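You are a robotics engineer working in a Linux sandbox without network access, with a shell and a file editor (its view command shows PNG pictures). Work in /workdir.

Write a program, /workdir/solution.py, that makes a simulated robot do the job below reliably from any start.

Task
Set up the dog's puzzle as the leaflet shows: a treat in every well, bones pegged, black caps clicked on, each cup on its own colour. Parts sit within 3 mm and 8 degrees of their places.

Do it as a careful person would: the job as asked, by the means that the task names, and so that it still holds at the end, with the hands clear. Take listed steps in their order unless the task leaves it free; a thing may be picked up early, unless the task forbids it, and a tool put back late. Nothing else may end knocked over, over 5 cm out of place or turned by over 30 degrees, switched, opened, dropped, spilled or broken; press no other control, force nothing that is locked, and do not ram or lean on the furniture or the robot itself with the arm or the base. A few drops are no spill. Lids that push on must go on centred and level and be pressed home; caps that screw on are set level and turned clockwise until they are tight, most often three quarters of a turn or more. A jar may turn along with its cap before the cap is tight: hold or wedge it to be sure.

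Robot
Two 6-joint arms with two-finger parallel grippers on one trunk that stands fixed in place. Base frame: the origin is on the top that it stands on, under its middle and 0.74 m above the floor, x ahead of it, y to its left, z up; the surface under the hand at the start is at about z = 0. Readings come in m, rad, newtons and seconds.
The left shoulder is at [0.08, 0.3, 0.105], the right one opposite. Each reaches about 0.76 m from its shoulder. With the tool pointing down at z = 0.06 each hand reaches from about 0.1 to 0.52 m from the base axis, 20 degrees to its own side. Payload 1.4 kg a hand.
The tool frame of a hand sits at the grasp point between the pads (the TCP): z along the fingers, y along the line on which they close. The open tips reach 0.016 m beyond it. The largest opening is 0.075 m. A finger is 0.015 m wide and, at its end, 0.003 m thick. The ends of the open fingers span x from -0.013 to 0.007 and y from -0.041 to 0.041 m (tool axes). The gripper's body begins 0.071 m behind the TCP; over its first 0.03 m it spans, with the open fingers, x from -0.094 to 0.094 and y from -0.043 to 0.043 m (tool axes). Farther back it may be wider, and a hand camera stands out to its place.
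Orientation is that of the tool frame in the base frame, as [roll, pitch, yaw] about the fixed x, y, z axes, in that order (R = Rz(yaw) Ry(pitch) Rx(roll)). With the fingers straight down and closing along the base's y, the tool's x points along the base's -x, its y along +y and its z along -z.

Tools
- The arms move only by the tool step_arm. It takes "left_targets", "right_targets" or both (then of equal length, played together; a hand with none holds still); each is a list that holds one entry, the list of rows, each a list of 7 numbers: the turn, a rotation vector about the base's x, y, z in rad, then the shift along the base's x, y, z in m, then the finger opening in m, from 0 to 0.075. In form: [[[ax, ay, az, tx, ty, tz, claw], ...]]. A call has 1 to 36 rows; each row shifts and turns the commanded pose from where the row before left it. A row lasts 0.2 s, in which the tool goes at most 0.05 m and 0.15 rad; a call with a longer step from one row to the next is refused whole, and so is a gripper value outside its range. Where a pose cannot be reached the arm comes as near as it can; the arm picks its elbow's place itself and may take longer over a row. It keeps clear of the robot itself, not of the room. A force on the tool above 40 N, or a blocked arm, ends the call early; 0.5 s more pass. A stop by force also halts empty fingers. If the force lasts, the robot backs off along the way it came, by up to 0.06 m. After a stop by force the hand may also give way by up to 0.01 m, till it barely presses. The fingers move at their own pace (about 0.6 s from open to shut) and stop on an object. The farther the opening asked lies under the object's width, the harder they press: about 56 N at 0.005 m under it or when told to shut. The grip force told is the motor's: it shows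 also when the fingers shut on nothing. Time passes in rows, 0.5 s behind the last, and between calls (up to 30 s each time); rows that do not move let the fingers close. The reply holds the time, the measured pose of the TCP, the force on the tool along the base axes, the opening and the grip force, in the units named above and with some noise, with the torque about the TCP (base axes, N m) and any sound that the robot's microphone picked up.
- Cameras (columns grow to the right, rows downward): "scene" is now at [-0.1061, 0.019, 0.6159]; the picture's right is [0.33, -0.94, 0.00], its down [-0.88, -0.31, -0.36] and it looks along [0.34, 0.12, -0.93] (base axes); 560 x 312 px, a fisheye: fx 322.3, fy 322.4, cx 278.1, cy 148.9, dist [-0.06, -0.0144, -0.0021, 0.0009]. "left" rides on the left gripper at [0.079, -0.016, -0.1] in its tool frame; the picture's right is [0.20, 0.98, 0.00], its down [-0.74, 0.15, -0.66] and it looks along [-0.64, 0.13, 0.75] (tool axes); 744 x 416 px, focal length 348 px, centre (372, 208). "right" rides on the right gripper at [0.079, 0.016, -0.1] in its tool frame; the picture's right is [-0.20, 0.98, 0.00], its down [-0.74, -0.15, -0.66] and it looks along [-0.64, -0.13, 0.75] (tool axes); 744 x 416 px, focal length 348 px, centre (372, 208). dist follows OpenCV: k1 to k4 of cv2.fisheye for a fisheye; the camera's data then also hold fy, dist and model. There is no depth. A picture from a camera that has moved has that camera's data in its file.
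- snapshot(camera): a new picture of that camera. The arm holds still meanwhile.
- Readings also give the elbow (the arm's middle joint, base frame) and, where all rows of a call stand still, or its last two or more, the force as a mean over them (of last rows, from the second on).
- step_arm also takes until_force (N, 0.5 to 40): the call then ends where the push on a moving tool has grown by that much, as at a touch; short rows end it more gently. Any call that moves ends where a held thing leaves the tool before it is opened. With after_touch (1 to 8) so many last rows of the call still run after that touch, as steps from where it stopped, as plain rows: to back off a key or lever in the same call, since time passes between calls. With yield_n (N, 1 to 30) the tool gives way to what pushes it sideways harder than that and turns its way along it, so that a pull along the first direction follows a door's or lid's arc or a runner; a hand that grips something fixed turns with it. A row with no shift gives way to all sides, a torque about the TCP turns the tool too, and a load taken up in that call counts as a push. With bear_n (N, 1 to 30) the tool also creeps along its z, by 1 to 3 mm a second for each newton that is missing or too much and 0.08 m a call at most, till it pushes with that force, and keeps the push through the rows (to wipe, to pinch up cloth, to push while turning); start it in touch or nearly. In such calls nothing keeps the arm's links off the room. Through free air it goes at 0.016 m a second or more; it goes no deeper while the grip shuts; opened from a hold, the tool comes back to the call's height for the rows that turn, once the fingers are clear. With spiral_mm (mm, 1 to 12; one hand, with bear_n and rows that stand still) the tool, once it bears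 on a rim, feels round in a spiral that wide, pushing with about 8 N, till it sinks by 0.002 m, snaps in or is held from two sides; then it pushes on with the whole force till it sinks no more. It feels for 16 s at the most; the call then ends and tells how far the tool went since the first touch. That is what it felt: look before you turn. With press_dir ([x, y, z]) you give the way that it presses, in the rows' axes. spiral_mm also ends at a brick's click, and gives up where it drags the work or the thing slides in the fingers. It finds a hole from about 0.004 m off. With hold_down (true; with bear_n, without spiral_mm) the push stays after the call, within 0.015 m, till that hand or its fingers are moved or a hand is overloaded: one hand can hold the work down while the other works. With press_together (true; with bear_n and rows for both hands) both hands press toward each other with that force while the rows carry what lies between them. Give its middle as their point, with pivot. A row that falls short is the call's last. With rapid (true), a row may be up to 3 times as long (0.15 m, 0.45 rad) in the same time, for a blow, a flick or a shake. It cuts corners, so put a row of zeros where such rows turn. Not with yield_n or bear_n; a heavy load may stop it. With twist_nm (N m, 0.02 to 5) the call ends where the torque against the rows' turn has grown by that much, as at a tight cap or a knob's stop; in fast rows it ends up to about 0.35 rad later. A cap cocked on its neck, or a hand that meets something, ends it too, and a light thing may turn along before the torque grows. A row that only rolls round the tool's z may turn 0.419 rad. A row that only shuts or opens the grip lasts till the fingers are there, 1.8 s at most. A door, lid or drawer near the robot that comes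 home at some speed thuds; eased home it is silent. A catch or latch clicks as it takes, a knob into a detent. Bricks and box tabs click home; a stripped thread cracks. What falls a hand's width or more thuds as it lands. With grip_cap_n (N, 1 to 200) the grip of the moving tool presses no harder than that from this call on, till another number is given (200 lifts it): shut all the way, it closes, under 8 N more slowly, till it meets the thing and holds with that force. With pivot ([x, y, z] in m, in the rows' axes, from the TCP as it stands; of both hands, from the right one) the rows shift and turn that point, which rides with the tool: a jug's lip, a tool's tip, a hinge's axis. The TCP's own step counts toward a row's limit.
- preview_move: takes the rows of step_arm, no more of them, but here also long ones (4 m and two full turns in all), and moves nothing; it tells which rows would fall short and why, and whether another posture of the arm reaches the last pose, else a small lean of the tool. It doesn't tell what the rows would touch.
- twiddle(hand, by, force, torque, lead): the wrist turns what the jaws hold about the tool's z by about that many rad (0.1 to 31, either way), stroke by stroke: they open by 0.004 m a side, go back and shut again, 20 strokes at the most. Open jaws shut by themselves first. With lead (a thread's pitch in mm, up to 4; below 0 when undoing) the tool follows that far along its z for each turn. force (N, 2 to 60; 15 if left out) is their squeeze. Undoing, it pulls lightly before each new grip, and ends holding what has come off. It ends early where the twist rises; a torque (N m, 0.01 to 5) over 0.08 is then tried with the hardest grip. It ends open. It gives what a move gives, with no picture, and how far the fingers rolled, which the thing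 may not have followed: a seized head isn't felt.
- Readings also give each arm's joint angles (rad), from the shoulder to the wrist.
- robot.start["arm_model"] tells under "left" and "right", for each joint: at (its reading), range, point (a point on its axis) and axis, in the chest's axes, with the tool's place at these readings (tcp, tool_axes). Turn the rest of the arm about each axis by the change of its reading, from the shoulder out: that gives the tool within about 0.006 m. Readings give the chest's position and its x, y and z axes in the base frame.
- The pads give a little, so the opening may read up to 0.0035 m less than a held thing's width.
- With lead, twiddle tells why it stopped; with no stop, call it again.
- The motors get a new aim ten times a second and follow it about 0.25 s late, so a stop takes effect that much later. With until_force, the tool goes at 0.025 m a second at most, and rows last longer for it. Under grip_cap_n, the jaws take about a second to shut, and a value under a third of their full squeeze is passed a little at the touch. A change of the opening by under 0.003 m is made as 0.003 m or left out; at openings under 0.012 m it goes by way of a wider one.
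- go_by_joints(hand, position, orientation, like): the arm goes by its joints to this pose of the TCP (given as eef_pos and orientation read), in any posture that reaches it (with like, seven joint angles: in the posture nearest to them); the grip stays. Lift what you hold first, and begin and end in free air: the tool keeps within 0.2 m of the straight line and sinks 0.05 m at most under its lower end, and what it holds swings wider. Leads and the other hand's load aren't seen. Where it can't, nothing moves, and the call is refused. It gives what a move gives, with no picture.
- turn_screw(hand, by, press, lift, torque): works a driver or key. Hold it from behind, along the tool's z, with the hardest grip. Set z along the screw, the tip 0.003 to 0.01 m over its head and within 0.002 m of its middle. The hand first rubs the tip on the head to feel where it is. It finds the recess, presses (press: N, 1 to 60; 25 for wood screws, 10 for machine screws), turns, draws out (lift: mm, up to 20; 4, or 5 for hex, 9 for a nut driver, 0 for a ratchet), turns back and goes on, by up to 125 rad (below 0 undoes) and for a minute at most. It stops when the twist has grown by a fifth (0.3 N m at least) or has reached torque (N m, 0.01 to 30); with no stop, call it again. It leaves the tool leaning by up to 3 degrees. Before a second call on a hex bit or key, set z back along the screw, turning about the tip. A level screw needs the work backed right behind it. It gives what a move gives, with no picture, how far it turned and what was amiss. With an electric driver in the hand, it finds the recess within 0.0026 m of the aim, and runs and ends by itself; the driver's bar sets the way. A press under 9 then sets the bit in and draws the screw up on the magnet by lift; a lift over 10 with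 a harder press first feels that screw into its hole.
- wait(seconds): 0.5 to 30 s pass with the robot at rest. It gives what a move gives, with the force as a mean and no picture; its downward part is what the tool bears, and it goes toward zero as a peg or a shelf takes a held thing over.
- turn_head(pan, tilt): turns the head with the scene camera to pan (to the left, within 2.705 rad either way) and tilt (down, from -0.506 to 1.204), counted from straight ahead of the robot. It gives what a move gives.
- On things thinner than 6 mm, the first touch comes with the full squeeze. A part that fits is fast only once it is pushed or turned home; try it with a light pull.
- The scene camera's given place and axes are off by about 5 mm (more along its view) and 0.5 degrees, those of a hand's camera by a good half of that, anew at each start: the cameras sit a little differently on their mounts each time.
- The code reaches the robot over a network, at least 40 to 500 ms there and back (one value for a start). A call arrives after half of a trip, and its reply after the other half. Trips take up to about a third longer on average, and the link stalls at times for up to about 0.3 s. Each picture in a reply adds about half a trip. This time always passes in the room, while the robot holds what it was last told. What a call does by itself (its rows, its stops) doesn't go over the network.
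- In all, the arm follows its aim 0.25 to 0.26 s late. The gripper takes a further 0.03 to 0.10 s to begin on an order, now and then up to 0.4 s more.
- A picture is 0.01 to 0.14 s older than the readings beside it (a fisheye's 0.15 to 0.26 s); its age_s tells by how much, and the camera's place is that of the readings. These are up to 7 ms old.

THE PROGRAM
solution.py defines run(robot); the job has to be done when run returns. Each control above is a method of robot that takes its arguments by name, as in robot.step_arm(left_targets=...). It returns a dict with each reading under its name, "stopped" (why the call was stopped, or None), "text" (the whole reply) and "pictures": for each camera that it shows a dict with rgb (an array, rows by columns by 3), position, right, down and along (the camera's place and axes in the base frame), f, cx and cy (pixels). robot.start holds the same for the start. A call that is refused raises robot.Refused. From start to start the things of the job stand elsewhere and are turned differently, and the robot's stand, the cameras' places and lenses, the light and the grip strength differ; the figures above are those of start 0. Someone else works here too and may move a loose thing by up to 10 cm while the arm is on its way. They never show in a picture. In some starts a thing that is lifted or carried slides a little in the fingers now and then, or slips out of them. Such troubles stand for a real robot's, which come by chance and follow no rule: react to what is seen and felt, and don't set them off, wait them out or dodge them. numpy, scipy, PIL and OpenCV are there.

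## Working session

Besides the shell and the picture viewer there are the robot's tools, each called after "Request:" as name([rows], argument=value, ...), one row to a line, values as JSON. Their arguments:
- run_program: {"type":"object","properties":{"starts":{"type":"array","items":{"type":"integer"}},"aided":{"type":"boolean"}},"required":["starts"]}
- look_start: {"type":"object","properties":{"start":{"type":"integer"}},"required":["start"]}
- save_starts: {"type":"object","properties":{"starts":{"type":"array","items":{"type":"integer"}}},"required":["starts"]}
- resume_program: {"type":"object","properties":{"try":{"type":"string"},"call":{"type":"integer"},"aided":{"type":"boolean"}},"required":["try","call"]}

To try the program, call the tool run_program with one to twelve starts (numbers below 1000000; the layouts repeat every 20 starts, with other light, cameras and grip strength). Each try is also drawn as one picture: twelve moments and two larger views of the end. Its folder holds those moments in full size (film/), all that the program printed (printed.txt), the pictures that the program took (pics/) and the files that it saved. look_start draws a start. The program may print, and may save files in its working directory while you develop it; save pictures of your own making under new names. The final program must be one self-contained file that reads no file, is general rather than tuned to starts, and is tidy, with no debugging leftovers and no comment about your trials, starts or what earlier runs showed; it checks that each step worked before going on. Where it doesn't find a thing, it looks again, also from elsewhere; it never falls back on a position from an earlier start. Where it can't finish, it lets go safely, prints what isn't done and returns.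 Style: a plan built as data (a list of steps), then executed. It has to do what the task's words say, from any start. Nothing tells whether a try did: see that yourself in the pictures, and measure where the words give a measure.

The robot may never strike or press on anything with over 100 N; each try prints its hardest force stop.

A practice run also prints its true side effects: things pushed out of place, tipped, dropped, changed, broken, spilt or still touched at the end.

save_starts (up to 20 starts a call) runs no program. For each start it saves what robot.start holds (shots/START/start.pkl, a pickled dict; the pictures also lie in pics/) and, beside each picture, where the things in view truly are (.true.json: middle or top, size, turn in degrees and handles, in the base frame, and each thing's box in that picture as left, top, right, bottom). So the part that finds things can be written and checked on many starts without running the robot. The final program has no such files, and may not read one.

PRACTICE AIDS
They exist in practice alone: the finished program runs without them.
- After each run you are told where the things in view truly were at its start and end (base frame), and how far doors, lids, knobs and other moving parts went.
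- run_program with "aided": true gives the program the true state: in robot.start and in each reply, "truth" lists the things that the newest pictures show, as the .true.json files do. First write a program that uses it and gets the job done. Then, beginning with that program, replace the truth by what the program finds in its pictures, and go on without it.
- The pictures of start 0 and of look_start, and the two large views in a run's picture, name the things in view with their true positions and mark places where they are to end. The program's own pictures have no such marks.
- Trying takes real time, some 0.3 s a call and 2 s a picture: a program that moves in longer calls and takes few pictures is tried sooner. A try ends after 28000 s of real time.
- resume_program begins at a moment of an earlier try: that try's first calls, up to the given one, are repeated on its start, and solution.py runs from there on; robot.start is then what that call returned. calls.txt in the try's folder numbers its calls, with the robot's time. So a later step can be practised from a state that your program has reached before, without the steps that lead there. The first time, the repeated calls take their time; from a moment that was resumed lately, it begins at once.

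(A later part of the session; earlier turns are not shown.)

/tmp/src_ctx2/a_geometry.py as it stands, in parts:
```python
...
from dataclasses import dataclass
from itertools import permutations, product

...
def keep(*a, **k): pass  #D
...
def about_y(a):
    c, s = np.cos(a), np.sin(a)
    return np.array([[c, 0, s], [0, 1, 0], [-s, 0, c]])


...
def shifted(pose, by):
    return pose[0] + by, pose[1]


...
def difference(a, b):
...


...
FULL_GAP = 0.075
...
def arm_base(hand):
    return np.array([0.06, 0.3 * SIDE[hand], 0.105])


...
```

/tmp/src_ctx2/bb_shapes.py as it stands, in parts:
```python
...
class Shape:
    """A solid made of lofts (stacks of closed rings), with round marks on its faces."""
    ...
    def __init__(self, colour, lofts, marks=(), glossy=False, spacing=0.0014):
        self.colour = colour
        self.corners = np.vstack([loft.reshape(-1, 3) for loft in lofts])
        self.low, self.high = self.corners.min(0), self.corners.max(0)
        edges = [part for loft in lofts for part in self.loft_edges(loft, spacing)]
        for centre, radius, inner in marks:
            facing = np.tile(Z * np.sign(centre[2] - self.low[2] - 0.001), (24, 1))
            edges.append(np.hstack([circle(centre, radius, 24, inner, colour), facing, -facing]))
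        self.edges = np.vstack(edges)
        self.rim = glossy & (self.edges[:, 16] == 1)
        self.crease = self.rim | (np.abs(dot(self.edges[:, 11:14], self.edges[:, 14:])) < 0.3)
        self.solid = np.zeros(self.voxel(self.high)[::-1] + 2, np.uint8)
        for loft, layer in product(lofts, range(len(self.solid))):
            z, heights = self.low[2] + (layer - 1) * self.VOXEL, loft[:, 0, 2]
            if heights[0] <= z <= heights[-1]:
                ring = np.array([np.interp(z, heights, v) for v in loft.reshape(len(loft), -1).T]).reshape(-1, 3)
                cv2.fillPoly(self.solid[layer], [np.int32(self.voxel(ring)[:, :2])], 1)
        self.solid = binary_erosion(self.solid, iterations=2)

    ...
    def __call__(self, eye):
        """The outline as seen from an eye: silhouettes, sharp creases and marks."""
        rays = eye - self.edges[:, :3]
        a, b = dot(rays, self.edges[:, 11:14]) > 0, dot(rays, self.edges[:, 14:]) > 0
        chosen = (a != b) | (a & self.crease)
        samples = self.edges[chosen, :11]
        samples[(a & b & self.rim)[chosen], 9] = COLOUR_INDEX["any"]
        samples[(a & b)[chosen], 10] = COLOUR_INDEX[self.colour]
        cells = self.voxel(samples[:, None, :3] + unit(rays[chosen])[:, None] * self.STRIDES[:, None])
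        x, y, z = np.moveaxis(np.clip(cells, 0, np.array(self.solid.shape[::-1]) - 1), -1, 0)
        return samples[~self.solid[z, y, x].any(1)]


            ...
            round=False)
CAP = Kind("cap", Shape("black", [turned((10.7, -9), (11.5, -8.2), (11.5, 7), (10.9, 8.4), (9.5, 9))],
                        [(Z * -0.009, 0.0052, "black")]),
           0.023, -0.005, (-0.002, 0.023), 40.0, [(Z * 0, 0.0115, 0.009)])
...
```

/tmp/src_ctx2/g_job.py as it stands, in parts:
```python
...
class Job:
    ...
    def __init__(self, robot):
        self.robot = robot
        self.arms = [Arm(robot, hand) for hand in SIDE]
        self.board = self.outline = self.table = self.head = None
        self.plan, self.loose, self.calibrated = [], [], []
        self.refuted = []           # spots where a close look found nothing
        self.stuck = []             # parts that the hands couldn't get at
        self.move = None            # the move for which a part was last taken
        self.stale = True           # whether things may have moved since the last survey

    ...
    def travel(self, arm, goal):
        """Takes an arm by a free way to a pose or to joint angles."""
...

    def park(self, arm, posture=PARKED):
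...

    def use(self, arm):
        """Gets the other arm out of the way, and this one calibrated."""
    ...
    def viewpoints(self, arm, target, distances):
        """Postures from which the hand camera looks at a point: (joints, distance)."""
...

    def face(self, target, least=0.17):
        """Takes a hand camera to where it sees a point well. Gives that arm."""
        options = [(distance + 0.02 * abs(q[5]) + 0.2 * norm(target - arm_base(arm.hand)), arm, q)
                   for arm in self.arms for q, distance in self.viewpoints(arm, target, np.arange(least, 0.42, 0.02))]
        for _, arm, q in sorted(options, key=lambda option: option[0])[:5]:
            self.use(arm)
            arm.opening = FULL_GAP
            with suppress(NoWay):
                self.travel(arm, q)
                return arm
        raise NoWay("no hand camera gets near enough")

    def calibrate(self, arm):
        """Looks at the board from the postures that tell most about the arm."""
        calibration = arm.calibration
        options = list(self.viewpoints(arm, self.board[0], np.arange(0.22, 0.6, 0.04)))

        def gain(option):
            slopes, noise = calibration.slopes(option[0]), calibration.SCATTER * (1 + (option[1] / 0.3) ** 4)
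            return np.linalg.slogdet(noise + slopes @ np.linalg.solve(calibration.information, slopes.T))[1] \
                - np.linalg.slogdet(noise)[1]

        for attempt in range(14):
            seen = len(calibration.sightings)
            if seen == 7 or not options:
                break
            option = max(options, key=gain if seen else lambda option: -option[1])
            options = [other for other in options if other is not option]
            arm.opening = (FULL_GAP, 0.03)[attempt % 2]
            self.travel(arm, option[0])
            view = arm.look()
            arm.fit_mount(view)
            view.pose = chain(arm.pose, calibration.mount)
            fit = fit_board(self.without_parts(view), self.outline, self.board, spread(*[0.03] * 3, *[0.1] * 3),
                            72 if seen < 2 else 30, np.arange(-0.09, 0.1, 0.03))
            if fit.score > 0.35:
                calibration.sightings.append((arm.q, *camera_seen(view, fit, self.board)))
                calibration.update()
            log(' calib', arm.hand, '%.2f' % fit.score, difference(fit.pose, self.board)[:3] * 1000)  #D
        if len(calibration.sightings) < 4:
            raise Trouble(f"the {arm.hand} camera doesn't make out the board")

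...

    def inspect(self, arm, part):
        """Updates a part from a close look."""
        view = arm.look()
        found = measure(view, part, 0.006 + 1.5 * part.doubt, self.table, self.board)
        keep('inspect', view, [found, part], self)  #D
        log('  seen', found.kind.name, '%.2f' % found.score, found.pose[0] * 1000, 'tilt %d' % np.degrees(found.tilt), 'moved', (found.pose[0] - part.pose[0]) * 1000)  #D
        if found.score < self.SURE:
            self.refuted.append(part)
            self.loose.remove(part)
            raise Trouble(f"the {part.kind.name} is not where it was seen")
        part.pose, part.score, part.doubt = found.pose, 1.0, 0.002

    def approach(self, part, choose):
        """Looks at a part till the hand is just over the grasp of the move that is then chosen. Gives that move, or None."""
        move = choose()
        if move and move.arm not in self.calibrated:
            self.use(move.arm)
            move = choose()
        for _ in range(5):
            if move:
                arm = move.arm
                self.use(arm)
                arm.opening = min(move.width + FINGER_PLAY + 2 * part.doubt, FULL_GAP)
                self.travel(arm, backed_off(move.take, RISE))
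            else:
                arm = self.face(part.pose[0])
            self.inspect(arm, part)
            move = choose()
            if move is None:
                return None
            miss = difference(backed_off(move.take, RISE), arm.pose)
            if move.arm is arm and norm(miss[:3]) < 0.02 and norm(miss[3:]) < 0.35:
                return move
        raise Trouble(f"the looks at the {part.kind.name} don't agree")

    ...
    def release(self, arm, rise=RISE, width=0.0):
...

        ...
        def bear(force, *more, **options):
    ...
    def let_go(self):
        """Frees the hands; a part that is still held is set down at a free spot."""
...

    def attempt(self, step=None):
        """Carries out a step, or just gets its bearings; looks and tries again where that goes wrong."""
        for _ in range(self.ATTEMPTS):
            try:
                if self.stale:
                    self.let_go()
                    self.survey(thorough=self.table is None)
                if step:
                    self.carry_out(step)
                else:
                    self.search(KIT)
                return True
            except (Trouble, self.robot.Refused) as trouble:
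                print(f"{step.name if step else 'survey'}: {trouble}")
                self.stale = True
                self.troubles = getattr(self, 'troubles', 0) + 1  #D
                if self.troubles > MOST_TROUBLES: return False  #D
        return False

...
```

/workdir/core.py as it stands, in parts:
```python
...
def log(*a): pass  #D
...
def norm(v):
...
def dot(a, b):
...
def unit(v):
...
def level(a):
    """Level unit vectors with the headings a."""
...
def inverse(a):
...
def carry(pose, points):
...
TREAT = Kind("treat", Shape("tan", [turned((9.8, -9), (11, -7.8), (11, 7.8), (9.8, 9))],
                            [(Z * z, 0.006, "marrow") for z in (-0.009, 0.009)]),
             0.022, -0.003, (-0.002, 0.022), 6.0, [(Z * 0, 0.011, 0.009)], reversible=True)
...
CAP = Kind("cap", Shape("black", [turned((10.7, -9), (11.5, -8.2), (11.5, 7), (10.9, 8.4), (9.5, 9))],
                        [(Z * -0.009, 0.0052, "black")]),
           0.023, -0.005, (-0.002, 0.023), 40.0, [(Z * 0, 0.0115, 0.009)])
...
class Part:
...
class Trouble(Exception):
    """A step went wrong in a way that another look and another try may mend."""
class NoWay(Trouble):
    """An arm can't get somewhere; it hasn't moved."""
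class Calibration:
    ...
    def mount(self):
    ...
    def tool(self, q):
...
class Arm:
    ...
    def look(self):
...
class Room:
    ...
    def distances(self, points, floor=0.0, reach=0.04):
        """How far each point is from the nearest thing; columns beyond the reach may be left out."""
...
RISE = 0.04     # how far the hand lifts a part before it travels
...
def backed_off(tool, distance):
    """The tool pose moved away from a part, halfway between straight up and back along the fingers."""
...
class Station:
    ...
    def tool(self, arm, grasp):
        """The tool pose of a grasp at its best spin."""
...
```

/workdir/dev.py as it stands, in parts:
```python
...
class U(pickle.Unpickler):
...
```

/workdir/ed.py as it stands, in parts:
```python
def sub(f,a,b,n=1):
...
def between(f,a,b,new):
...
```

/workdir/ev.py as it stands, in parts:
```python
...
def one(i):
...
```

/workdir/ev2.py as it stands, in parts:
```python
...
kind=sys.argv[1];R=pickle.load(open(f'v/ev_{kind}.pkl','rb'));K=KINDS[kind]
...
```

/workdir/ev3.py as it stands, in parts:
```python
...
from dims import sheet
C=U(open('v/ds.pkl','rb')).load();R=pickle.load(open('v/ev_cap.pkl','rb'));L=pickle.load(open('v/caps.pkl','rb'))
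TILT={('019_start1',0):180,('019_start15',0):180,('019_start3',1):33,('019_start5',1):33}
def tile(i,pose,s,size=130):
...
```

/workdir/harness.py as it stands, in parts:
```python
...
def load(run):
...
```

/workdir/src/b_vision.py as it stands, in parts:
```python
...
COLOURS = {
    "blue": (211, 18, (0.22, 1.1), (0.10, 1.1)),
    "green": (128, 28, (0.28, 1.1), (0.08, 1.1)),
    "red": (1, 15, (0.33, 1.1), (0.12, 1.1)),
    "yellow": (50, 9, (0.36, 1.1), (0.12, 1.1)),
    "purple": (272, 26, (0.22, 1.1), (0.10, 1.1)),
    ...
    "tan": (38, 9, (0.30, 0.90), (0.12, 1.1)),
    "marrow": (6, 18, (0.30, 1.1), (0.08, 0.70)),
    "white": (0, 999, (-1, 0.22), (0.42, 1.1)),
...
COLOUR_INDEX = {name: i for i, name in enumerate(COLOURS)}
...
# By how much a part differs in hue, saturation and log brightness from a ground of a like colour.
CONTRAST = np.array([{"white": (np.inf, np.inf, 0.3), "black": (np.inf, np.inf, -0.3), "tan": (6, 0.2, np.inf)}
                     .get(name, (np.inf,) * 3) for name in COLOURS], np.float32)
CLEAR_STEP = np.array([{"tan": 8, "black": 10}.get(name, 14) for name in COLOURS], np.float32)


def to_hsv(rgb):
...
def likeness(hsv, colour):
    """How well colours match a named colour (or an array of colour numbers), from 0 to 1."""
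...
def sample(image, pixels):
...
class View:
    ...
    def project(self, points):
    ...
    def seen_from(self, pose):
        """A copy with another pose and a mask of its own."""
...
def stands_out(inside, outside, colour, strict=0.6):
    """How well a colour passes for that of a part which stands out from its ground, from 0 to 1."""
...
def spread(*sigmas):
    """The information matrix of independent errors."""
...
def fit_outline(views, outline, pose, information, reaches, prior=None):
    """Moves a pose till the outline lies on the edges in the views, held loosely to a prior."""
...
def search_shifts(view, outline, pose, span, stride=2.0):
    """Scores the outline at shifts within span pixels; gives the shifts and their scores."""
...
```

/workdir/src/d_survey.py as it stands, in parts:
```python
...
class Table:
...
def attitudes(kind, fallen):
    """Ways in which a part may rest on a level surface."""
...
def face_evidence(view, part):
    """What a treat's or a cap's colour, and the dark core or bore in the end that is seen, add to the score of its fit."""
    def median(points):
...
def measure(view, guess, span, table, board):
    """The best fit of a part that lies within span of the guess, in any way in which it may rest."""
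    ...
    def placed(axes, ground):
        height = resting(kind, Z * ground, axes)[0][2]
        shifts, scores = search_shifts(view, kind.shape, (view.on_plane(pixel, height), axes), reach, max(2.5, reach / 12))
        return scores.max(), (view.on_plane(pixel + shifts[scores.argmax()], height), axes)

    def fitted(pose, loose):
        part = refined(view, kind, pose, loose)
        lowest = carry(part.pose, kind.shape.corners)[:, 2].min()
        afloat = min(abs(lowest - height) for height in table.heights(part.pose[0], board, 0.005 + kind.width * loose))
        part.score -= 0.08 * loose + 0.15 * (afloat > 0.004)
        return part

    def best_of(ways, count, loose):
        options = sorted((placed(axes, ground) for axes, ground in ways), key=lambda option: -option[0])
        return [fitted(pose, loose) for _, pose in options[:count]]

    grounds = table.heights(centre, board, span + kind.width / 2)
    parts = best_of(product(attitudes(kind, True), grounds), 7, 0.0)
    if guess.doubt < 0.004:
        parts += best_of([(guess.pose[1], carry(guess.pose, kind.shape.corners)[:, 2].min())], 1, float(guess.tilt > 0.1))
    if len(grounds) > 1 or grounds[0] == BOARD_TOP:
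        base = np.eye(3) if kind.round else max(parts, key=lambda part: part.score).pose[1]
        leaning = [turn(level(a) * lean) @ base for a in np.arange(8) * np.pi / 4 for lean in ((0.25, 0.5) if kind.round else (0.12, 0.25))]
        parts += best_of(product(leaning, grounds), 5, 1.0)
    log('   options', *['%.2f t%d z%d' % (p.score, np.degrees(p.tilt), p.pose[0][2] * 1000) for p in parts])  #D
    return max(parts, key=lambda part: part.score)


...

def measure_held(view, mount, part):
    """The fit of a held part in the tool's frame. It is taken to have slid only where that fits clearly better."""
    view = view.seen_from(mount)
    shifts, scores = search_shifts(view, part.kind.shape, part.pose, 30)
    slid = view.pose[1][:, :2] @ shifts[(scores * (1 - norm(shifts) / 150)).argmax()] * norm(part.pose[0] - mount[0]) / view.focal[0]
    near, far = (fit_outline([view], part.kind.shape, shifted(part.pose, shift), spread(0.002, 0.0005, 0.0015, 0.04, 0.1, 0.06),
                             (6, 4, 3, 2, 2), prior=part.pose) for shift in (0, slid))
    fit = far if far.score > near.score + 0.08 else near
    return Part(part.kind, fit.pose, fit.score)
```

View /workdir/v/b.png

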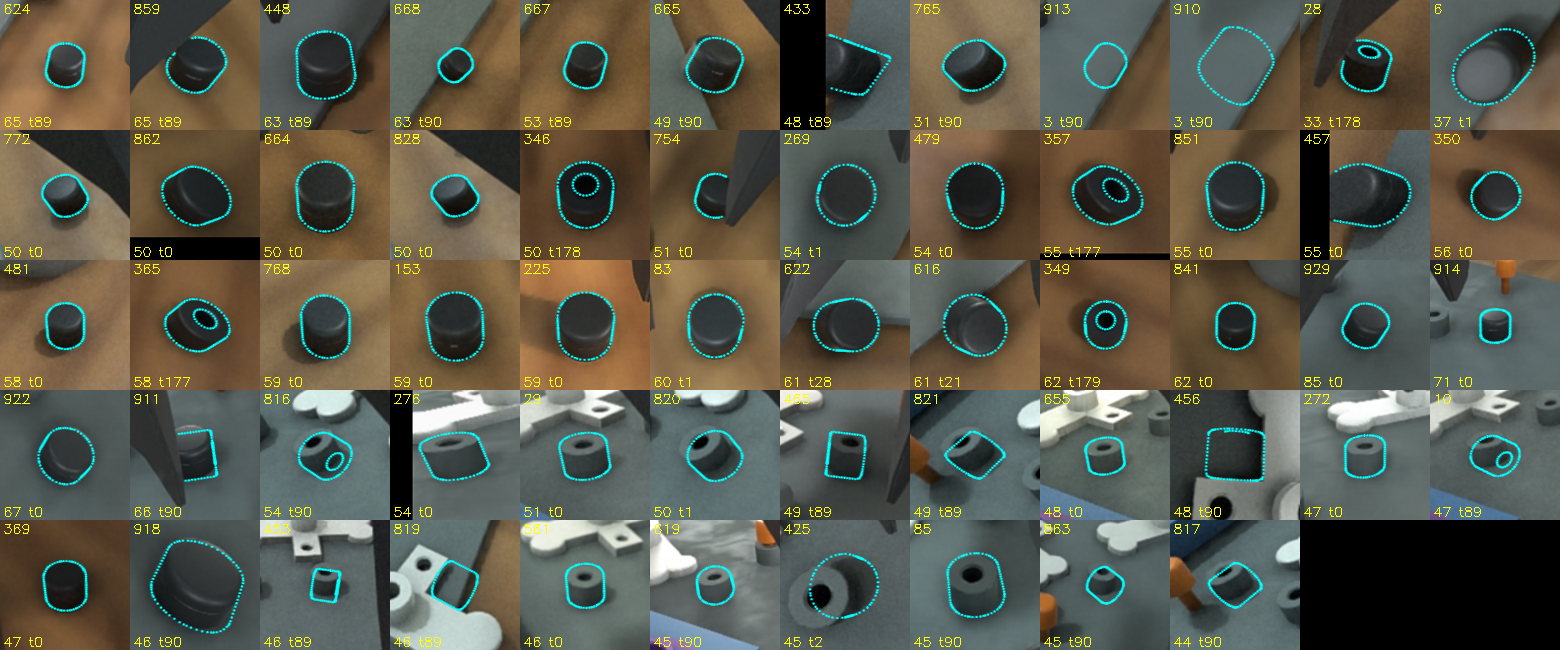

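```bash
cd /workdir && python3 - <<'E'
from ed import *
import pickle,numpy as np
L=pickle.load(open('v/caps.pkl','rb'));print(L['019_start9'],L['019_start15'])
sub('b_vision.py','''    "grey":''','''    "glossy black": (0, 999, (-1, 0.58), (-1, 0.38)),
    "grey":''')
sub('b_vision.py','''CONTRAST = np.array([{"white": (np.inf, np.inf, 0.3), "black": (np.inf, np.inf, -0.3), "tan": (6, 0.2, np.inf)}
                     .get(name, (np.inf,) * 3) for name in COLOURS], np.float32)
CLEAR_STEP = np.array([{"tan": 8, "black": 10}.get(name, 14) for name in COLOURS], np.float32)
''','''CONTRAST = np.array([{"white": (np.inf, np.inf, 0.3), "glossy black": (np.inf, np.inf, -0.3), "tan": (6, 0.2, np.inf)}
                     .get(name, (np.inf,) * 3) for name in COLOURS], np.float32)
CLEAR_STEP = np.array([{"tan": 8, "glossy black": 11}.get(name, 14) for name in COLOURS], np.float32)
''')
sub('bb_shapes.py','Shape("black"','Shape("glossy black"')
sub('bb_shapes.py','0.0052, "black")','0.0052, "dark")')
E
cat > t9.py <<'E'
from dev import *
C=U(open('v/ds.pkl','rb')).load();R=pickle.load(open('v/ev_cap.pkl','rb'))
for i,pose,s in R:
    if i in (929,914,922,911,918,369,913,910): print(i,C[i][:2],pose[0]*1000)
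E
python3 t9.py; ./build.sh; export OMP_NUM_THREADS=1 OPENBLAS_NUM_THREADS=1; python3 ev.py cap; python3 ev3.py
```

```text
[array([ 0.20898752, -0.18662164,  0.018     ]), array([ 0.19694749, -0.27892851,  0.018     ])] [array([ 0.08308932, -0.54156879,  0.009     ]), array([ 0.07087271, -0.46216081,  0.009     ])]
369 ('019_start15', 39) [  21.4 -537.2    9.2]
910 ('019_start9', 28) [ 177.9 -271.4   20.5]
911 ('019_start9', 28) [ 245.9 -299.3   20.4]
913 ('019_start9', 46) [ 182.2 -274.8   20.5]
914 ('019_start9', 46) [ 259.4 -310.4   18.7]
918 ('019_start9', 50) [ 250.7 -301.6   20. ]
922 ('019_start9', 52) [ 253.6 -303.7   17.8]
929 ('019_start9', 56) [ 254.4 -301.3   18.2]
ok 71 [ 41  57  62  71  78  88  91  95 105]
wrong 5 [52 54 57 65 67 83 88 90 92]
neg 315 [ 0  5  8 20 32 40 46 52 84]
```

View /workdir/v/b.png

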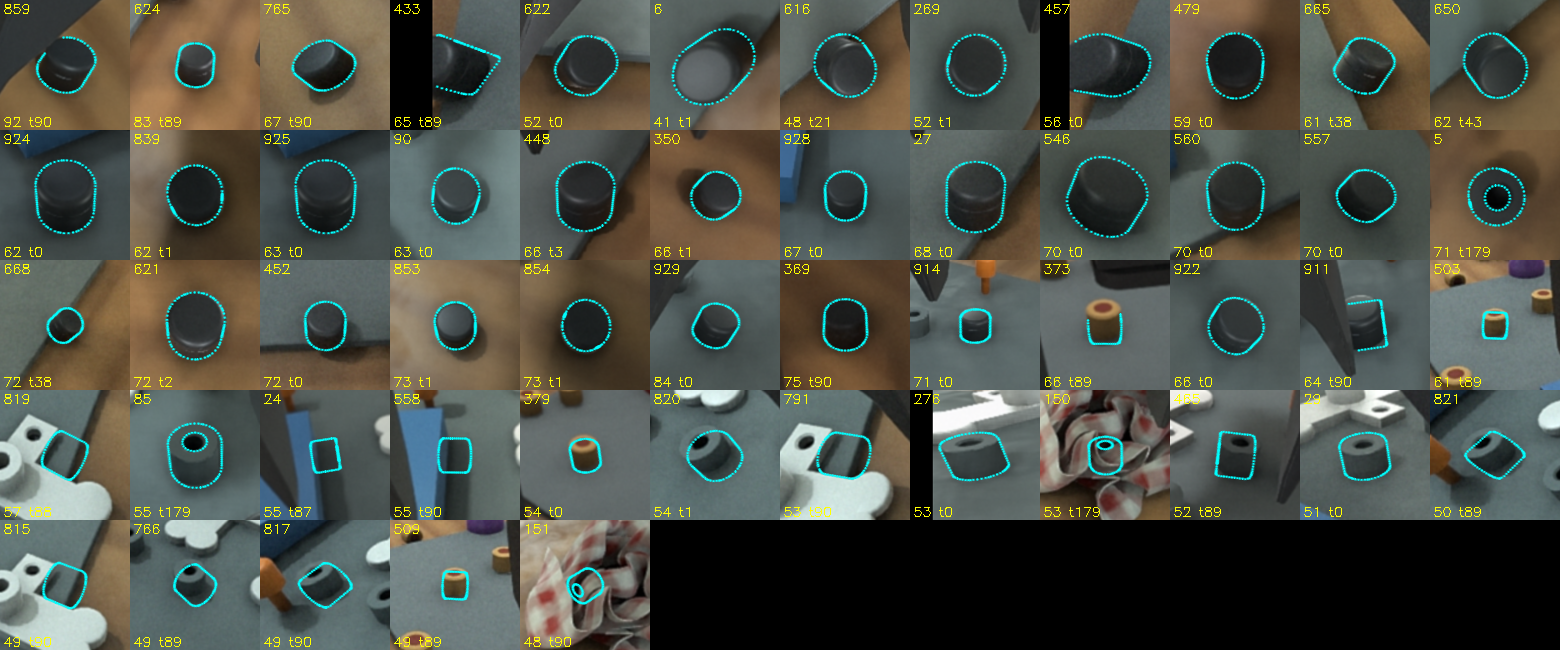

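```bash
cd /workdir && python3 - <<'E'
from ed import *
import pickle,numpy as np
L=pickle.load(open('v/caps.pkl','rb'));L['019_start9'][1]=np.array([.254,-.303,.018]);L['019_start15'].append(np.array([.021,-.537,.009]));pickle.dump(L,open('v/caps.pkl','wb'))
between('b_vision.py','CONTRAST = ','def to_hsv','''CONTRASTS = {"white": (np.inf, np.inf, 0.3), "black": (np.inf, np.inf, -0.3), "glossy black": (np.inf, np.inf, -0.3),
             "tan": (6, 0.2, np.inf)}
CONTRAST = np.array([CONTRASTS.get(name, (np.inf,) * 3) for name in COLOURS], np.float32)
CLEAR_STEP = np.array([{"tan": 8, "glossy black": 11}.get(name, 14) for name in COLOURS], np.float32)


''')
between('d_survey.py','def face_evidence(','def measure(','''def face_evidence(view, part):
    """What the colour of a treat or a cap, and the end of it that shows, add to the score of its fit.

    That end is evenly lit, and has a dark core or bore unless it is a cap's top.
    """
    def colour(pixels):
        return to_hsv(np.median(sample(view.rgb, pixels[None])[0], 0))

    around, middle = level(np.arange(24) * np.pi / 12), view.project(part.pose[0])
    size = 0.011 * view.focal[0] / norm(part.pose[0] - view.pose[0])
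    body, ground = (colour(middle + around[:, :2] * size * scale) for scale in (0.7, 1.8))
    own = COLOUR_INDEX["black" if part.kind is CAP else "tan"]
    facing = unit(carry(inverse(part.pose), view.pose[0]))[2]
    rings = view.project(carry(part.pose, np.array([0.0025, 0.0055, 0.0078])[:, None, None] * around + Z * np.sign(facing) * part.kind.half))
    shade = np.log(sample(view.rgb, rings)[..., 1] + 6)
    if part.kind is CAP and facing > 0:
        end = (0.25 - np.ptp(np.percentile(shade, [8, 92]))) / 0.15
    else:
        end = (np.median(shade[2]) - np.median(shade[0]) - 0.25) / 0.2
        end = min(end, 4 * stands_out(colour(rings[2]), ground, own, 1.0) - 2) if part.kind is CAP else end
    log('     ev', part.score, stands_out(body, ground, own, 1.0), facing, end)  #D
    return 0.3 * (stands_out(body, ground, own, 1.0) - 0.8) + 0.15 * np.clip(end, -1, 1) * np.clip((abs(facing) - 0.15) / 0.25, 0, 1)


''')
E
sed -i "/log('     ev'/d" src/d_survey.py
./build.sh; export OMP_NUM_THREADS=1 OPENBLAS_NUM_THREADS=1; python3 ev.py cap; python3 ev3.py
```

```text
ok 78 [ 48  57  67  76  87  97 105 106 110]
wrong 4 [40 44 47 58 64 65 66 66 67]
neg 309 [-2  4  5 11 23 34 42 45 61]
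```

View /workdir/v/b.png

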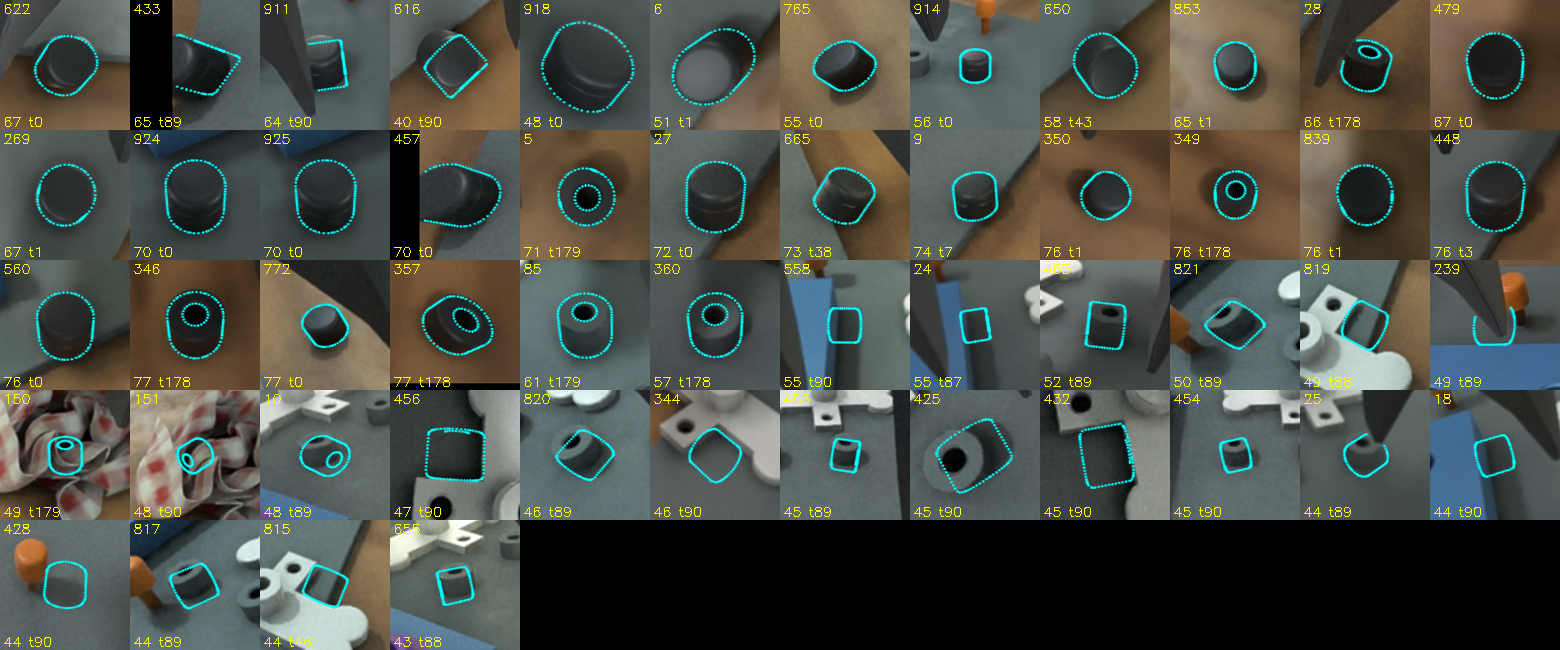

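```bash
cd /workdir && python3 - <<'E'
from ed import *
between('d_survey.py','    if part.kind is CAP and facing > 0:','def measure(','''    shows = np.clip((abs(facing) - 0.15) / 0.25, 0, 1)
    end = np.clip((np.median(shade[2]) - np.median(shade[0]) - 0.25) / 0.2, -1, 1)
    if part.kind is TREAT:
        return 0.3 * (stands_out(body, ground, own, 1.0) - 0.8) + 0.15 * shows * end
    if facing > 0:
        end = np.clip((0.3 - np.ptp(np.percentile(shade, [8, 92]))) / 0.15, -1, 1)
    else:
        end = min(end, 4 * stands_out(colour(rings[2]), ground, own, 1.0) - 2.5)
    return 0.3 * (stands_out(body, ground, own, 1.0) - 1) + 0.13 * (shows * end + 0.7 * shows - 0.9)


''')
sub('d_survey.py','''        part.score -= 0.08 * loose + 0.15 * (afloat > 0.004)
''','''        part.score -= 0.08 * loose + 0.15 * (afloat > 0.004)
        if guess.doubt < 0.006 and not kind.reversible:
            part.score += 0.03 * part.pose[1][:, 2] @ guess.pose[1][:, 2]
''')
E
./build.sh; export OMP_NUM_THREADS=1 OPENBLAS_NUM_THREADS=1; python3 ev.py cap; python3 ev3.py;cp v/b.png v/b1.png; python3 ev.py treat; python3 ev2.py treat
```

```text
ok 79 [ 33  51  59  67  78  87  94  98 101]
wrong 3 [46 47 47 47 47 52 54 55 56]
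neg 309 [-10  -6  -4   3  13  24  30  34  45]
wood ok 116 [ 17  40  49  61  78  88  98  99 104]
mat ok 26 [ 57  72  74  80  96 105 108 111 112]
wrong 6 [ 2  7 12 22 23 31 61 75 89]
neg 125 [ 0  0  0  2  6 15 24 29 52]
```

View /workdir/v/b1.png

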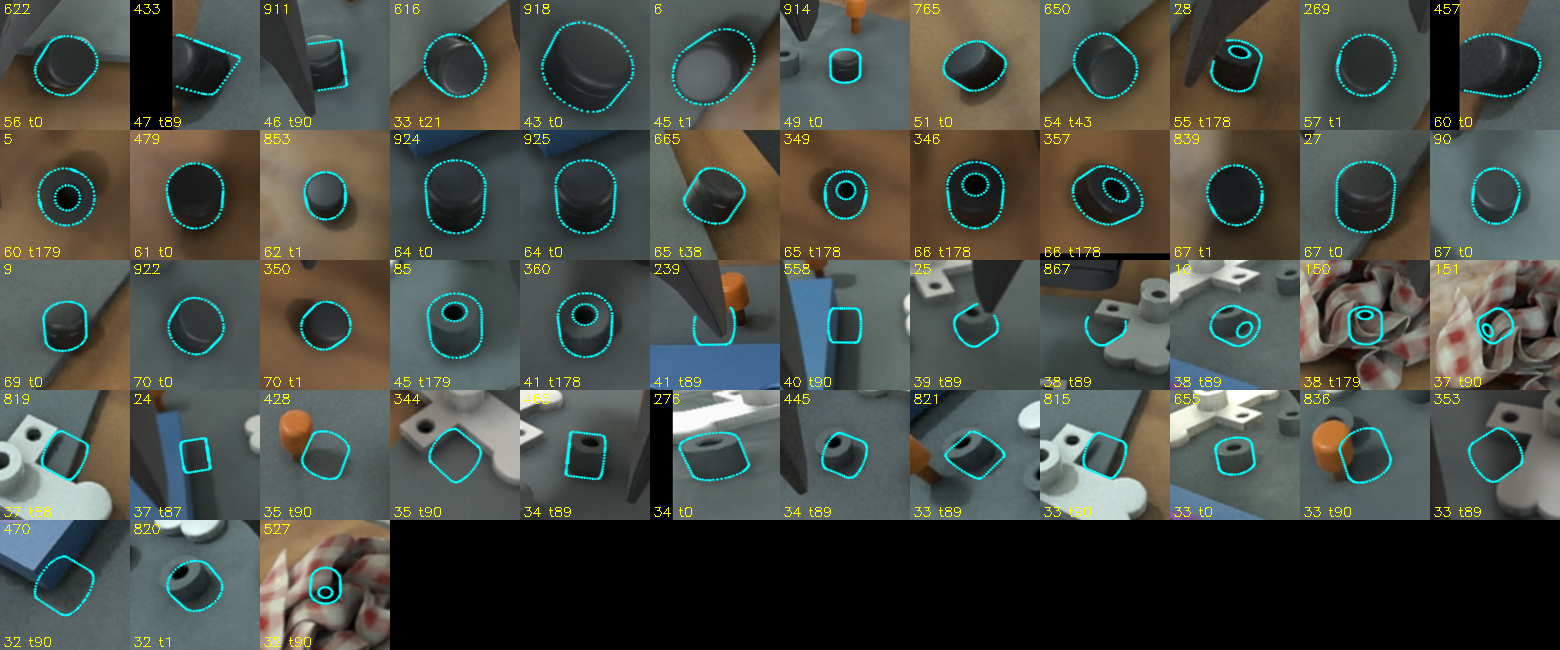

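View /workdir/v/b.png

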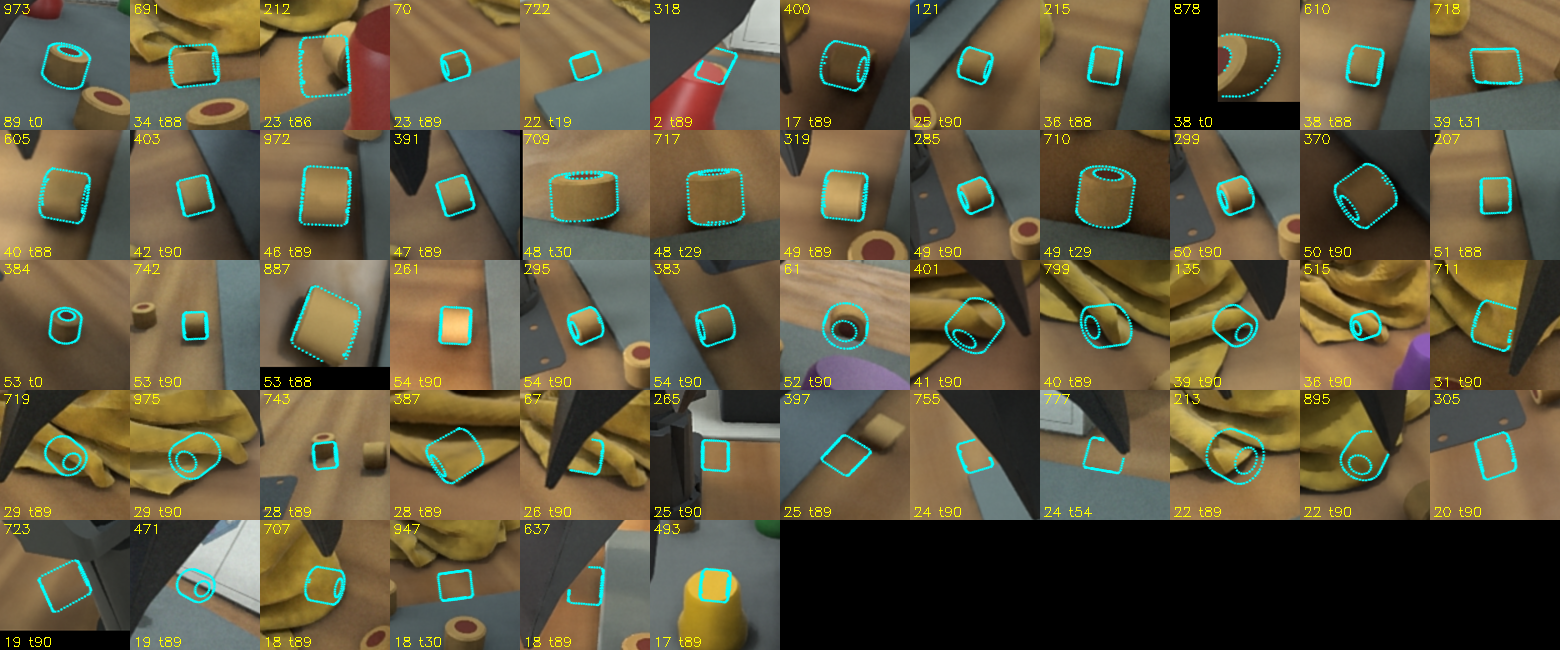

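```bash
cd /workdir && python3 - <<'E'
from ed import *
sub('bb_shapes.py','''        chosen = (a != b) | (a & self.crease)
''','''        chosen = np.where(self.mark, dot(unit(rays), self.edges[:, 11:14]) > 0.25, (a != b) | (a & self.crease))
''')
sub('bb_shapes.py','''        self.rim = glossy''','''        self.mark = self.edges[:, 10] == COLOUR_INDEX[colour]
        self.rim = glossy''')
sub('b_vision.py','''    "marrow":''','''    "biscuit": (37, 7.5, (0.33, 0.68), (0.12, 1.1)),
    "marrow":''')
sub('b_vision.py','''"tan": (6, 0.2, np.inf)}''','''"tan": (6, 0.2, np.inf), "biscuit": (6, 0.2, np.inf)}''')
sub('d_survey.py','else "tan"]','else "biscuit"]')
sub('d_survey.py','((0.25, 0.5) if kind.round else (0.12, 0.25))]','((0.25, 0.45, 0.65) if kind.round else (0.12, 0.25))]')
sub('d_survey.py','best_of(product(leaning, grounds), 5, 1.0)','best_of(product(leaning, grounds), 9, 1.0)')
sub('d_survey.py','best_of(product(attitudes(kind, True), grounds), 7, 0.0)','best_of(product(attitudes(kind, True), grounds), 9, 0.0)')
sub('d_survey.py','reach, max(2.5, reach / 12))','reach, max(2.0, reach / 14))')
E
./build.sh; export OMP_NUM_THREADS=1 OPENBLAS_NUM_THREADS=1; time python3 ev.py cap; python3 ev3.py;cp v/b.png v/b1.png; python3 ev.py treat; python3 ev2.py treat; python3 -c "
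import cv2,numpy as np
a,b=cv2.imread('v/b1.png'),cv2.imread('v/b.png');cv2.imwrite('v/b.png',np.vstack([a[:130],a[260:390],b[:260],b[260:390]]))"
```

```text
ok 81 [ 43  49  56  67  78  87  94  97 101]
wrong 1 [56 56 56 56 56 56 56 56 56]
neg 309 [-9 -4 -2  4 15 25 31 35 46]
wood ok 116 [ 29  52  60  69  79  88  98  99 105]
mat ok 26 [ 57  72  74  80  95 105 109 111 112]
wrong 6 [ 3 10 17 33 41 58 76 82 89]
neg 125 [ 0  0  0  2  7 18 28 37 49]
real	1m8.019s
user	2m12.355s
sys	0m1.747s
```

View /workdir/v/b.png

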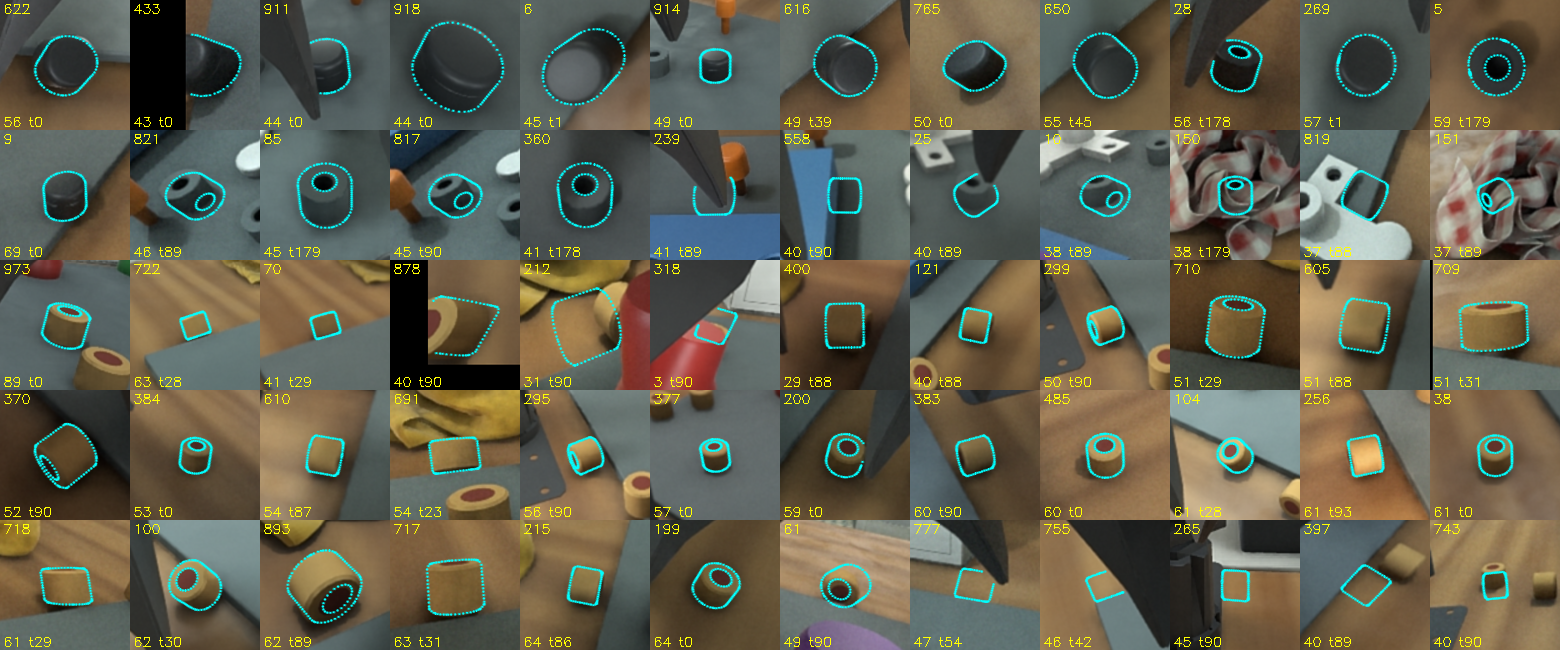

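```bash
cd /workdir && python3 - <<'E'
from ed import *
sub('d_survey.py','''    body, ground = (colour(middle + around[:, :2] * size * scale) for scale in (0.7, 1.8))
''','''    body, ground = (np.vstack([middle + around[:, :2] * size * scale for scale in scales]) for scales in ([0.7], [1.7, 2.2]))
    wood = likeness(sample(view.hsv, ground[None])[0], "wood") > 0.5
    body, ground = colour(body), colour(ground[wood] if part.kind is TREAT and wood.mean() > 0.15 else ground)
''')
between('d_survey.py','def measure_held(',None,'''def measure_held(view, mount, part):
    """The fit of a held part in the tool's frame. It is taken to have slid or swung only where that fits clearly better."""
    def slid(pitch):
        pose = part.pose[0], about_y(pitch) @ part.pose[1]
        shifts, scores = search_shifts(view, part.kind.shape, pose, 30)
        best = (scores * (1 - norm(shifts) / 150)).argmax()
        return scores[best] * (1 - 0.2 * abs(pitch)), shifted(pose, view.pose[1][:, :2] @ shifts[best] * metres)

    def fitted(pose):
        return fit_outline([view], part.kind.shape, pose, spread(0.002, 0.0005, 0.0015, 0.04, 0.1, 0.06), (6, 4, 3, 2, 2),
                           prior=(part.pose[0], pose[1]))

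    view, metres = view.seen_from(mount), norm(part.pose[0] - mount[0]) / view.focal[0]
    near, far = fitted(part.pose), fitted(max(map(slid, (-0.5, -0.25, 0, 0.25, 0.5)), key=lambda option: option[0])[1])
    fit = far if far.score > near.score + 0.08 else near
    return Part(part.kind, fit.pose, fit.score)


''')
between('g_job.py','    def face(self','    def calibrate(','''    def face(self, target, least=0.17):
        """Takes a hand camera to where it sees a point well, and from where it hasn't looked in vain. Gives that arm."""
        def cost(option):
            arm, q, distance = option
            eye = carry(arm.calibration.tool(q), arm.calibration.mount[0])
            sight = target + unit(eye - target) * np.linspace(0.035, 0.12, 12)[:, None]
            return (distance + 0.02 * abs(q[5]) + 0.2 * norm(target - arm_base(arm.hand)) + 0.1 * (room.distances(sight).min() < 0.006)
                    + 0.1 * sum(norm(eye - other) < 0.07 and norm(target - point) < 0.03 for other, point in self.in_vain))

        room = self.room()
        options = [(arm, *viewpoint) for arm in self.arms for viewpoint in self.viewpoints(arm, target, np.arange(least, 0.42, 0.02))]
        for arm, q, _ in sorted(options, key=cost)[:5]:
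            self.use(arm)
            arm.opening = FULL_GAP
            with suppress(NoWay):
                self.travel(arm, q)
                return arm
        raise NoWay("no hand camera gets near enough")

''')
sub('g_job.py','''        self.stuck = []''','''        self.in_vain = []           # the camera's place and the point, of looks that found nothing
        self.stuck = []''')
between('g_job.py','    def inspect(self','    def approach(','''    def inspect(self, arm, part):
        """Updates a part from a close look; where that leaves doubt, from a second one."""
        for second in (False, True):
            view = arm.look()
            found = measure(view, part, 0.006 + 1.5 * part.doubt, self.table, self.board)
            keep('inspect', view, [found, part], self)  #D
            log('  seen', found.kind.name, '%.2f' % found.score, found.pose[0] * 1000, 'tilt %d' % np.degrees(found.tilt), 'moved', (found.pose[0] - part.pose[0]) * 1000)  #D
            if found.score > self.SURE:
                part.pose, part.score, part.doubt = found.pose, 1.0, 0.002
                return
            self.in_vain.append((view.pose[0], part.pose[0]))
            if second or found.score < self.SURE / 2:
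                self.refuted.append(part)
                self.loose.remove(part)
                raise Trouble(f"the {part.kind.name} is not where it was seen")
            arm = self.face(part.pose[0])

''')
sub('g_job.py','''            if move.arm is arm and norm''','''            if norm''')
sub('g_job.py','''            miss = difference(backed_off(move.take, RISE), arm.pose)
''','''            miss = difference(backed_off(move.take, RISE), move.arm.pose)
''')
sub('g_job.py','''        try:
            self.let_go()
            for arm in self.arms:
                self.park(arm)
        except (Trouble, self.robot.Refused) as trouble:
            print(f"The arms are not parked: {trouble}")
''','''        for tidy_up in (self.let_go, self.let_go, self.lower_and_let_go, *(partial(self.park, arm) for arm in self.arms)):
            try:
                tidy_up()
            except (Trouble, self.robot.Refused) as trouble:
                print(f"While clearing the hands: {trouble}")
''')
sub('g_job.py','''    def attempt(self''','''    def lower_and_let_go(self):
        """The last resort for a part that found no free spot: down till it touches, and open."""
        for arm in self.arms:
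            if arm.held:
                arm.bear(2.0, 36)
                self.release(arm)

    def attempt(self''')
sub('a_geometry.py','from itertools','from functools import partial\nfrom itertools')
E
./build.sh; export OMP_NUM_THREADS=1 OPENBLAS_NUM_THREADS=1;python3 ev.py treat; python3 ev2.py treat; for k in cup treat cap peg bone; do echo $k; python3 hc.py $k 2>&1 | tail -22 | grep -v '^(0'; done
```

```text
wood ok 117 [ 29  60  61  70  80  91  97 101 105]
mat ok 26 [ 57  68  72  79  94 105 109 111 112]
wrong 5 [ 3  5  8 16 40 81 86 87 89]
neg 125 [ 0  0  0  2  5 14 24 31 49]
cup
017_start4 511 [-1.66 -0.02 -1.87 -2.48  0.29] -7.7 0.24 9
017_start4 516 [-1.91 -0.52 -0.54 -1.54  1.26] -4.2 0.31 6
017_start4 562 [-1.72 -0.06 -0.62 -1.6   0.89] -4.5 0.28 8
017_start4 580 [-1.44  0.01 -0.58 -1.49  0.43] -5.2 0.30 6
017_start4 584 [-1.12  0.31 -0.98 -1.48 -0.11] -3.8 0.31 5
017_start4 605 [ 2.67  1.85 -0.02  1.76 -2.01] 1.5 0.41 3
017_start4 610 [ 0.9   1.73  0.09  0.64 -0.63] -3.0 0.32 5
017_start8 337 [-1.99  0.05 -0.2  -1.67  1.1 ] 1.5 0.27 2
017_start8 341 [-1.63  0.5   0.31 -1.07  1.26] -4.7 0.30 11
017_start8 370 [-0.92 -0.13 -0.22 -0.77  0.56] -5.1 0.27 6
017_start8 374 [-1.89 -0.47 -0.35 -1.5   1.21] -4.2 0.30 6
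los right up | ahead z | tilt score
(1, '016_start0') 4 [-0.87 -0.16  0.31 -0.21  0.84  0.75  0.38] sd [1.09 0.26 0.74 0.58 1.19 1.95 0.12]
(1, '016_start2') 4 [-1.37  0.12 -0.16 -0.87  0.91  0.14  0.37] sd [0.87 0.39 0.44 0.54 0.77 1.22 0.09]
(1, '016_start3') 1 [-1.45 -0.69 -0.17 -1.25  0.75 -1.32  0.42] sd [0. 0. 0. 0. 0. 0. 0.]
(1, '017_start4') 34 [-0.75  0.07 -0.04 -0.69  0.43 -2.58  0.37] sd [0.89 0.46 0.63 0.85 0.68 2.28 0.07]
(1, '017_start8') 18 [-0.9   0.03  0.14 -0.48  0.61  1.08  0.34] sd [0.69 0.29 0.27 0.61 0.48 2.4  0.09]
treat
los right up | ahead z | tilt score
(1, '016_start0') 1 [ 1.02  0.   -0.53  0.2  -1.13  0.95  0.79] sd [0. 0. 0. 0. 0. 0. 0.]
(1, '016_start2') 1 [ 0.53 -0.28  0.31  0.61 -0.08  0.49  0.5 ] sd [0. 0. 0. 0. 0. 0. 0.]
(1, '016_start3') 1 [ 0.86  0.18 -0.01  0.5  -0.7  -0.41  0.8 ] sd [0. 0. 0. 0. 0. 0. 0.]
(1, '017_start1') 7 [ 0.52 -0.11 -0.18  0.2  -0.33  0.54  0.63] sd [0.31 0.12 0.22 0.31 0.23 0.67 0.12]
(1, '017_start10') 8 [ 0.72  0.03 -0.06  0.54 -0.61 -0.07  0.67] sd [0.53 0.17 0.29 0.42 0.41 0.76 0.1 ]
(1, '017_start3') 8 [ 1.12 -0.04  0.13  0.73 -0.74 -0.02  0.81] sd [0.32 0.17 0.34 0.22 0.43 0.82 0.07]
(1, '017_start4') 8 [ 0.68 -0.12 -0.21  0.4  -0.54  0.58  0.78] sd [0.59 0.28 0.29 0.42 0.49 0.53 0.05]
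(1, '017_start5') 6 [ 0.42  0.12 -0.21  0.27 -0.49  0.02  0.86] sd [0.14 0.16 0.22 0.2  0.19 0.74 0.14]
(1, '017_start8') 8 [ 0.68 -0.04 -0.26  0.23 -0.73 -0.45  0.6 ] sd [0.73 0.22 0.27 0.53 0.54 0.99 0.09]
cap
017_start4 266 [-1.89  0.04 -0.27 -1.53  1.14] 1.6 0.85 0
los right up | ahead z | tilt score
(1, '017_start3') 3 [-1.09 -0.14 -0.58 -1.12 -0.4  -1.47  0.63] sd [0.37 0.19 0.2  0.35 0.18 1.54 0.01]
(1, '017_start4') 3 [-1.14  0.04 -0.5  -1.44  0.36  0.44  0.83] sd [0.38 0.2  0.25 0.19 0.43 1.27 0.01]
(1, '017_start8') 2 [-1.    0.57 -0.56 -1.11  0.3  -0.18  0.72] sd [0.03 0.12 0.2  0.17 0.13 0.51 0.01]
peg
017_start4 342 [ 1.67  0.01  0.71  1.81 -0.13] -1.3 0.55 3
los right up | ahead z | tilt score
(1, '016_start0') 5 [-0.26  0.14  0.32  0.6   0.88 -0.39  0.31] sd [0.81 0.21 0.43 0.66 0.63 0.61 0.02]
(1, '016_start2') 5 [0.   0.09 0.24 0.24 0.23 0.96 0.3 ] sd [0.42 0.19 0.1  0.26 0.35 0.84 0.02]
(1, '016_start3') 5 [ 1.02 -0.51  0.01  0.89 -0.54  0.64  0.46] sd [0.69 0.24 0.16 0.45 0.55 0.38 0.05]
(1, '017_start4') 5 [ 0.83  0.01  0.06  0.88 -0.09  0.25  0.53] sd [0.95 0.3  0.29 0.88 0.44 1.5  0.03]
(1, '017_start8') 4 [-0.12  0.04  0.24  0.3   0.29  0.06  0.25] sd [0.4  0.14 0.31 0.34 0.38 0.93 0.02]
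bone
016_start3 66 [-2.19  0.07  0.   -1.76  1.3 ] 0.1 0.52 1
017_start8 201 [-2.25  0.37  0.2  -1.64  1.56] -0.4 0.49 2
los right up | ahead z | tilt score
(1, '016_start0') 5 [-1.55  0.23  0.37 -1.13  0.91  0.12  0.52] sd [0.44 0.4  0.3  0.37 0.37 0.37 0.  ]
(1, '016_start2') 5 [-1.22 -0.11  0.26 -0.61  0.92  0.17  0.49] sd [0.16 0.47 0.28 0.19 0.26 0.15 0.01]
(1, '016_start3') 6 [-1.52 -0.03  0.31 -0.82  1.25  0.05  0.53] sd [0.37 0.38 0.31 0.52 0.23 0.7  0.01]
(1, '017_start3') 4 [-1.7   0.32  0.67 -0.8   1.66 -0.36  0.55] sd [0.61 0.6  0.12 0.48 0.44 0.51 0.01]
(1, '017_start4') 5 [-1.18  0.07  0.5  -0.36  1.05  0.38  0.47] sd [0.31 0.12 0.33 0.36 0.25 0.34 0.03]
(1, '017_start8') 5 [-1.32  0.37  0.2  -0.69  0.82  0.41  0.54] sd [0.55 0.12 0.15 0.51 0.33 0.37 0.03]
```

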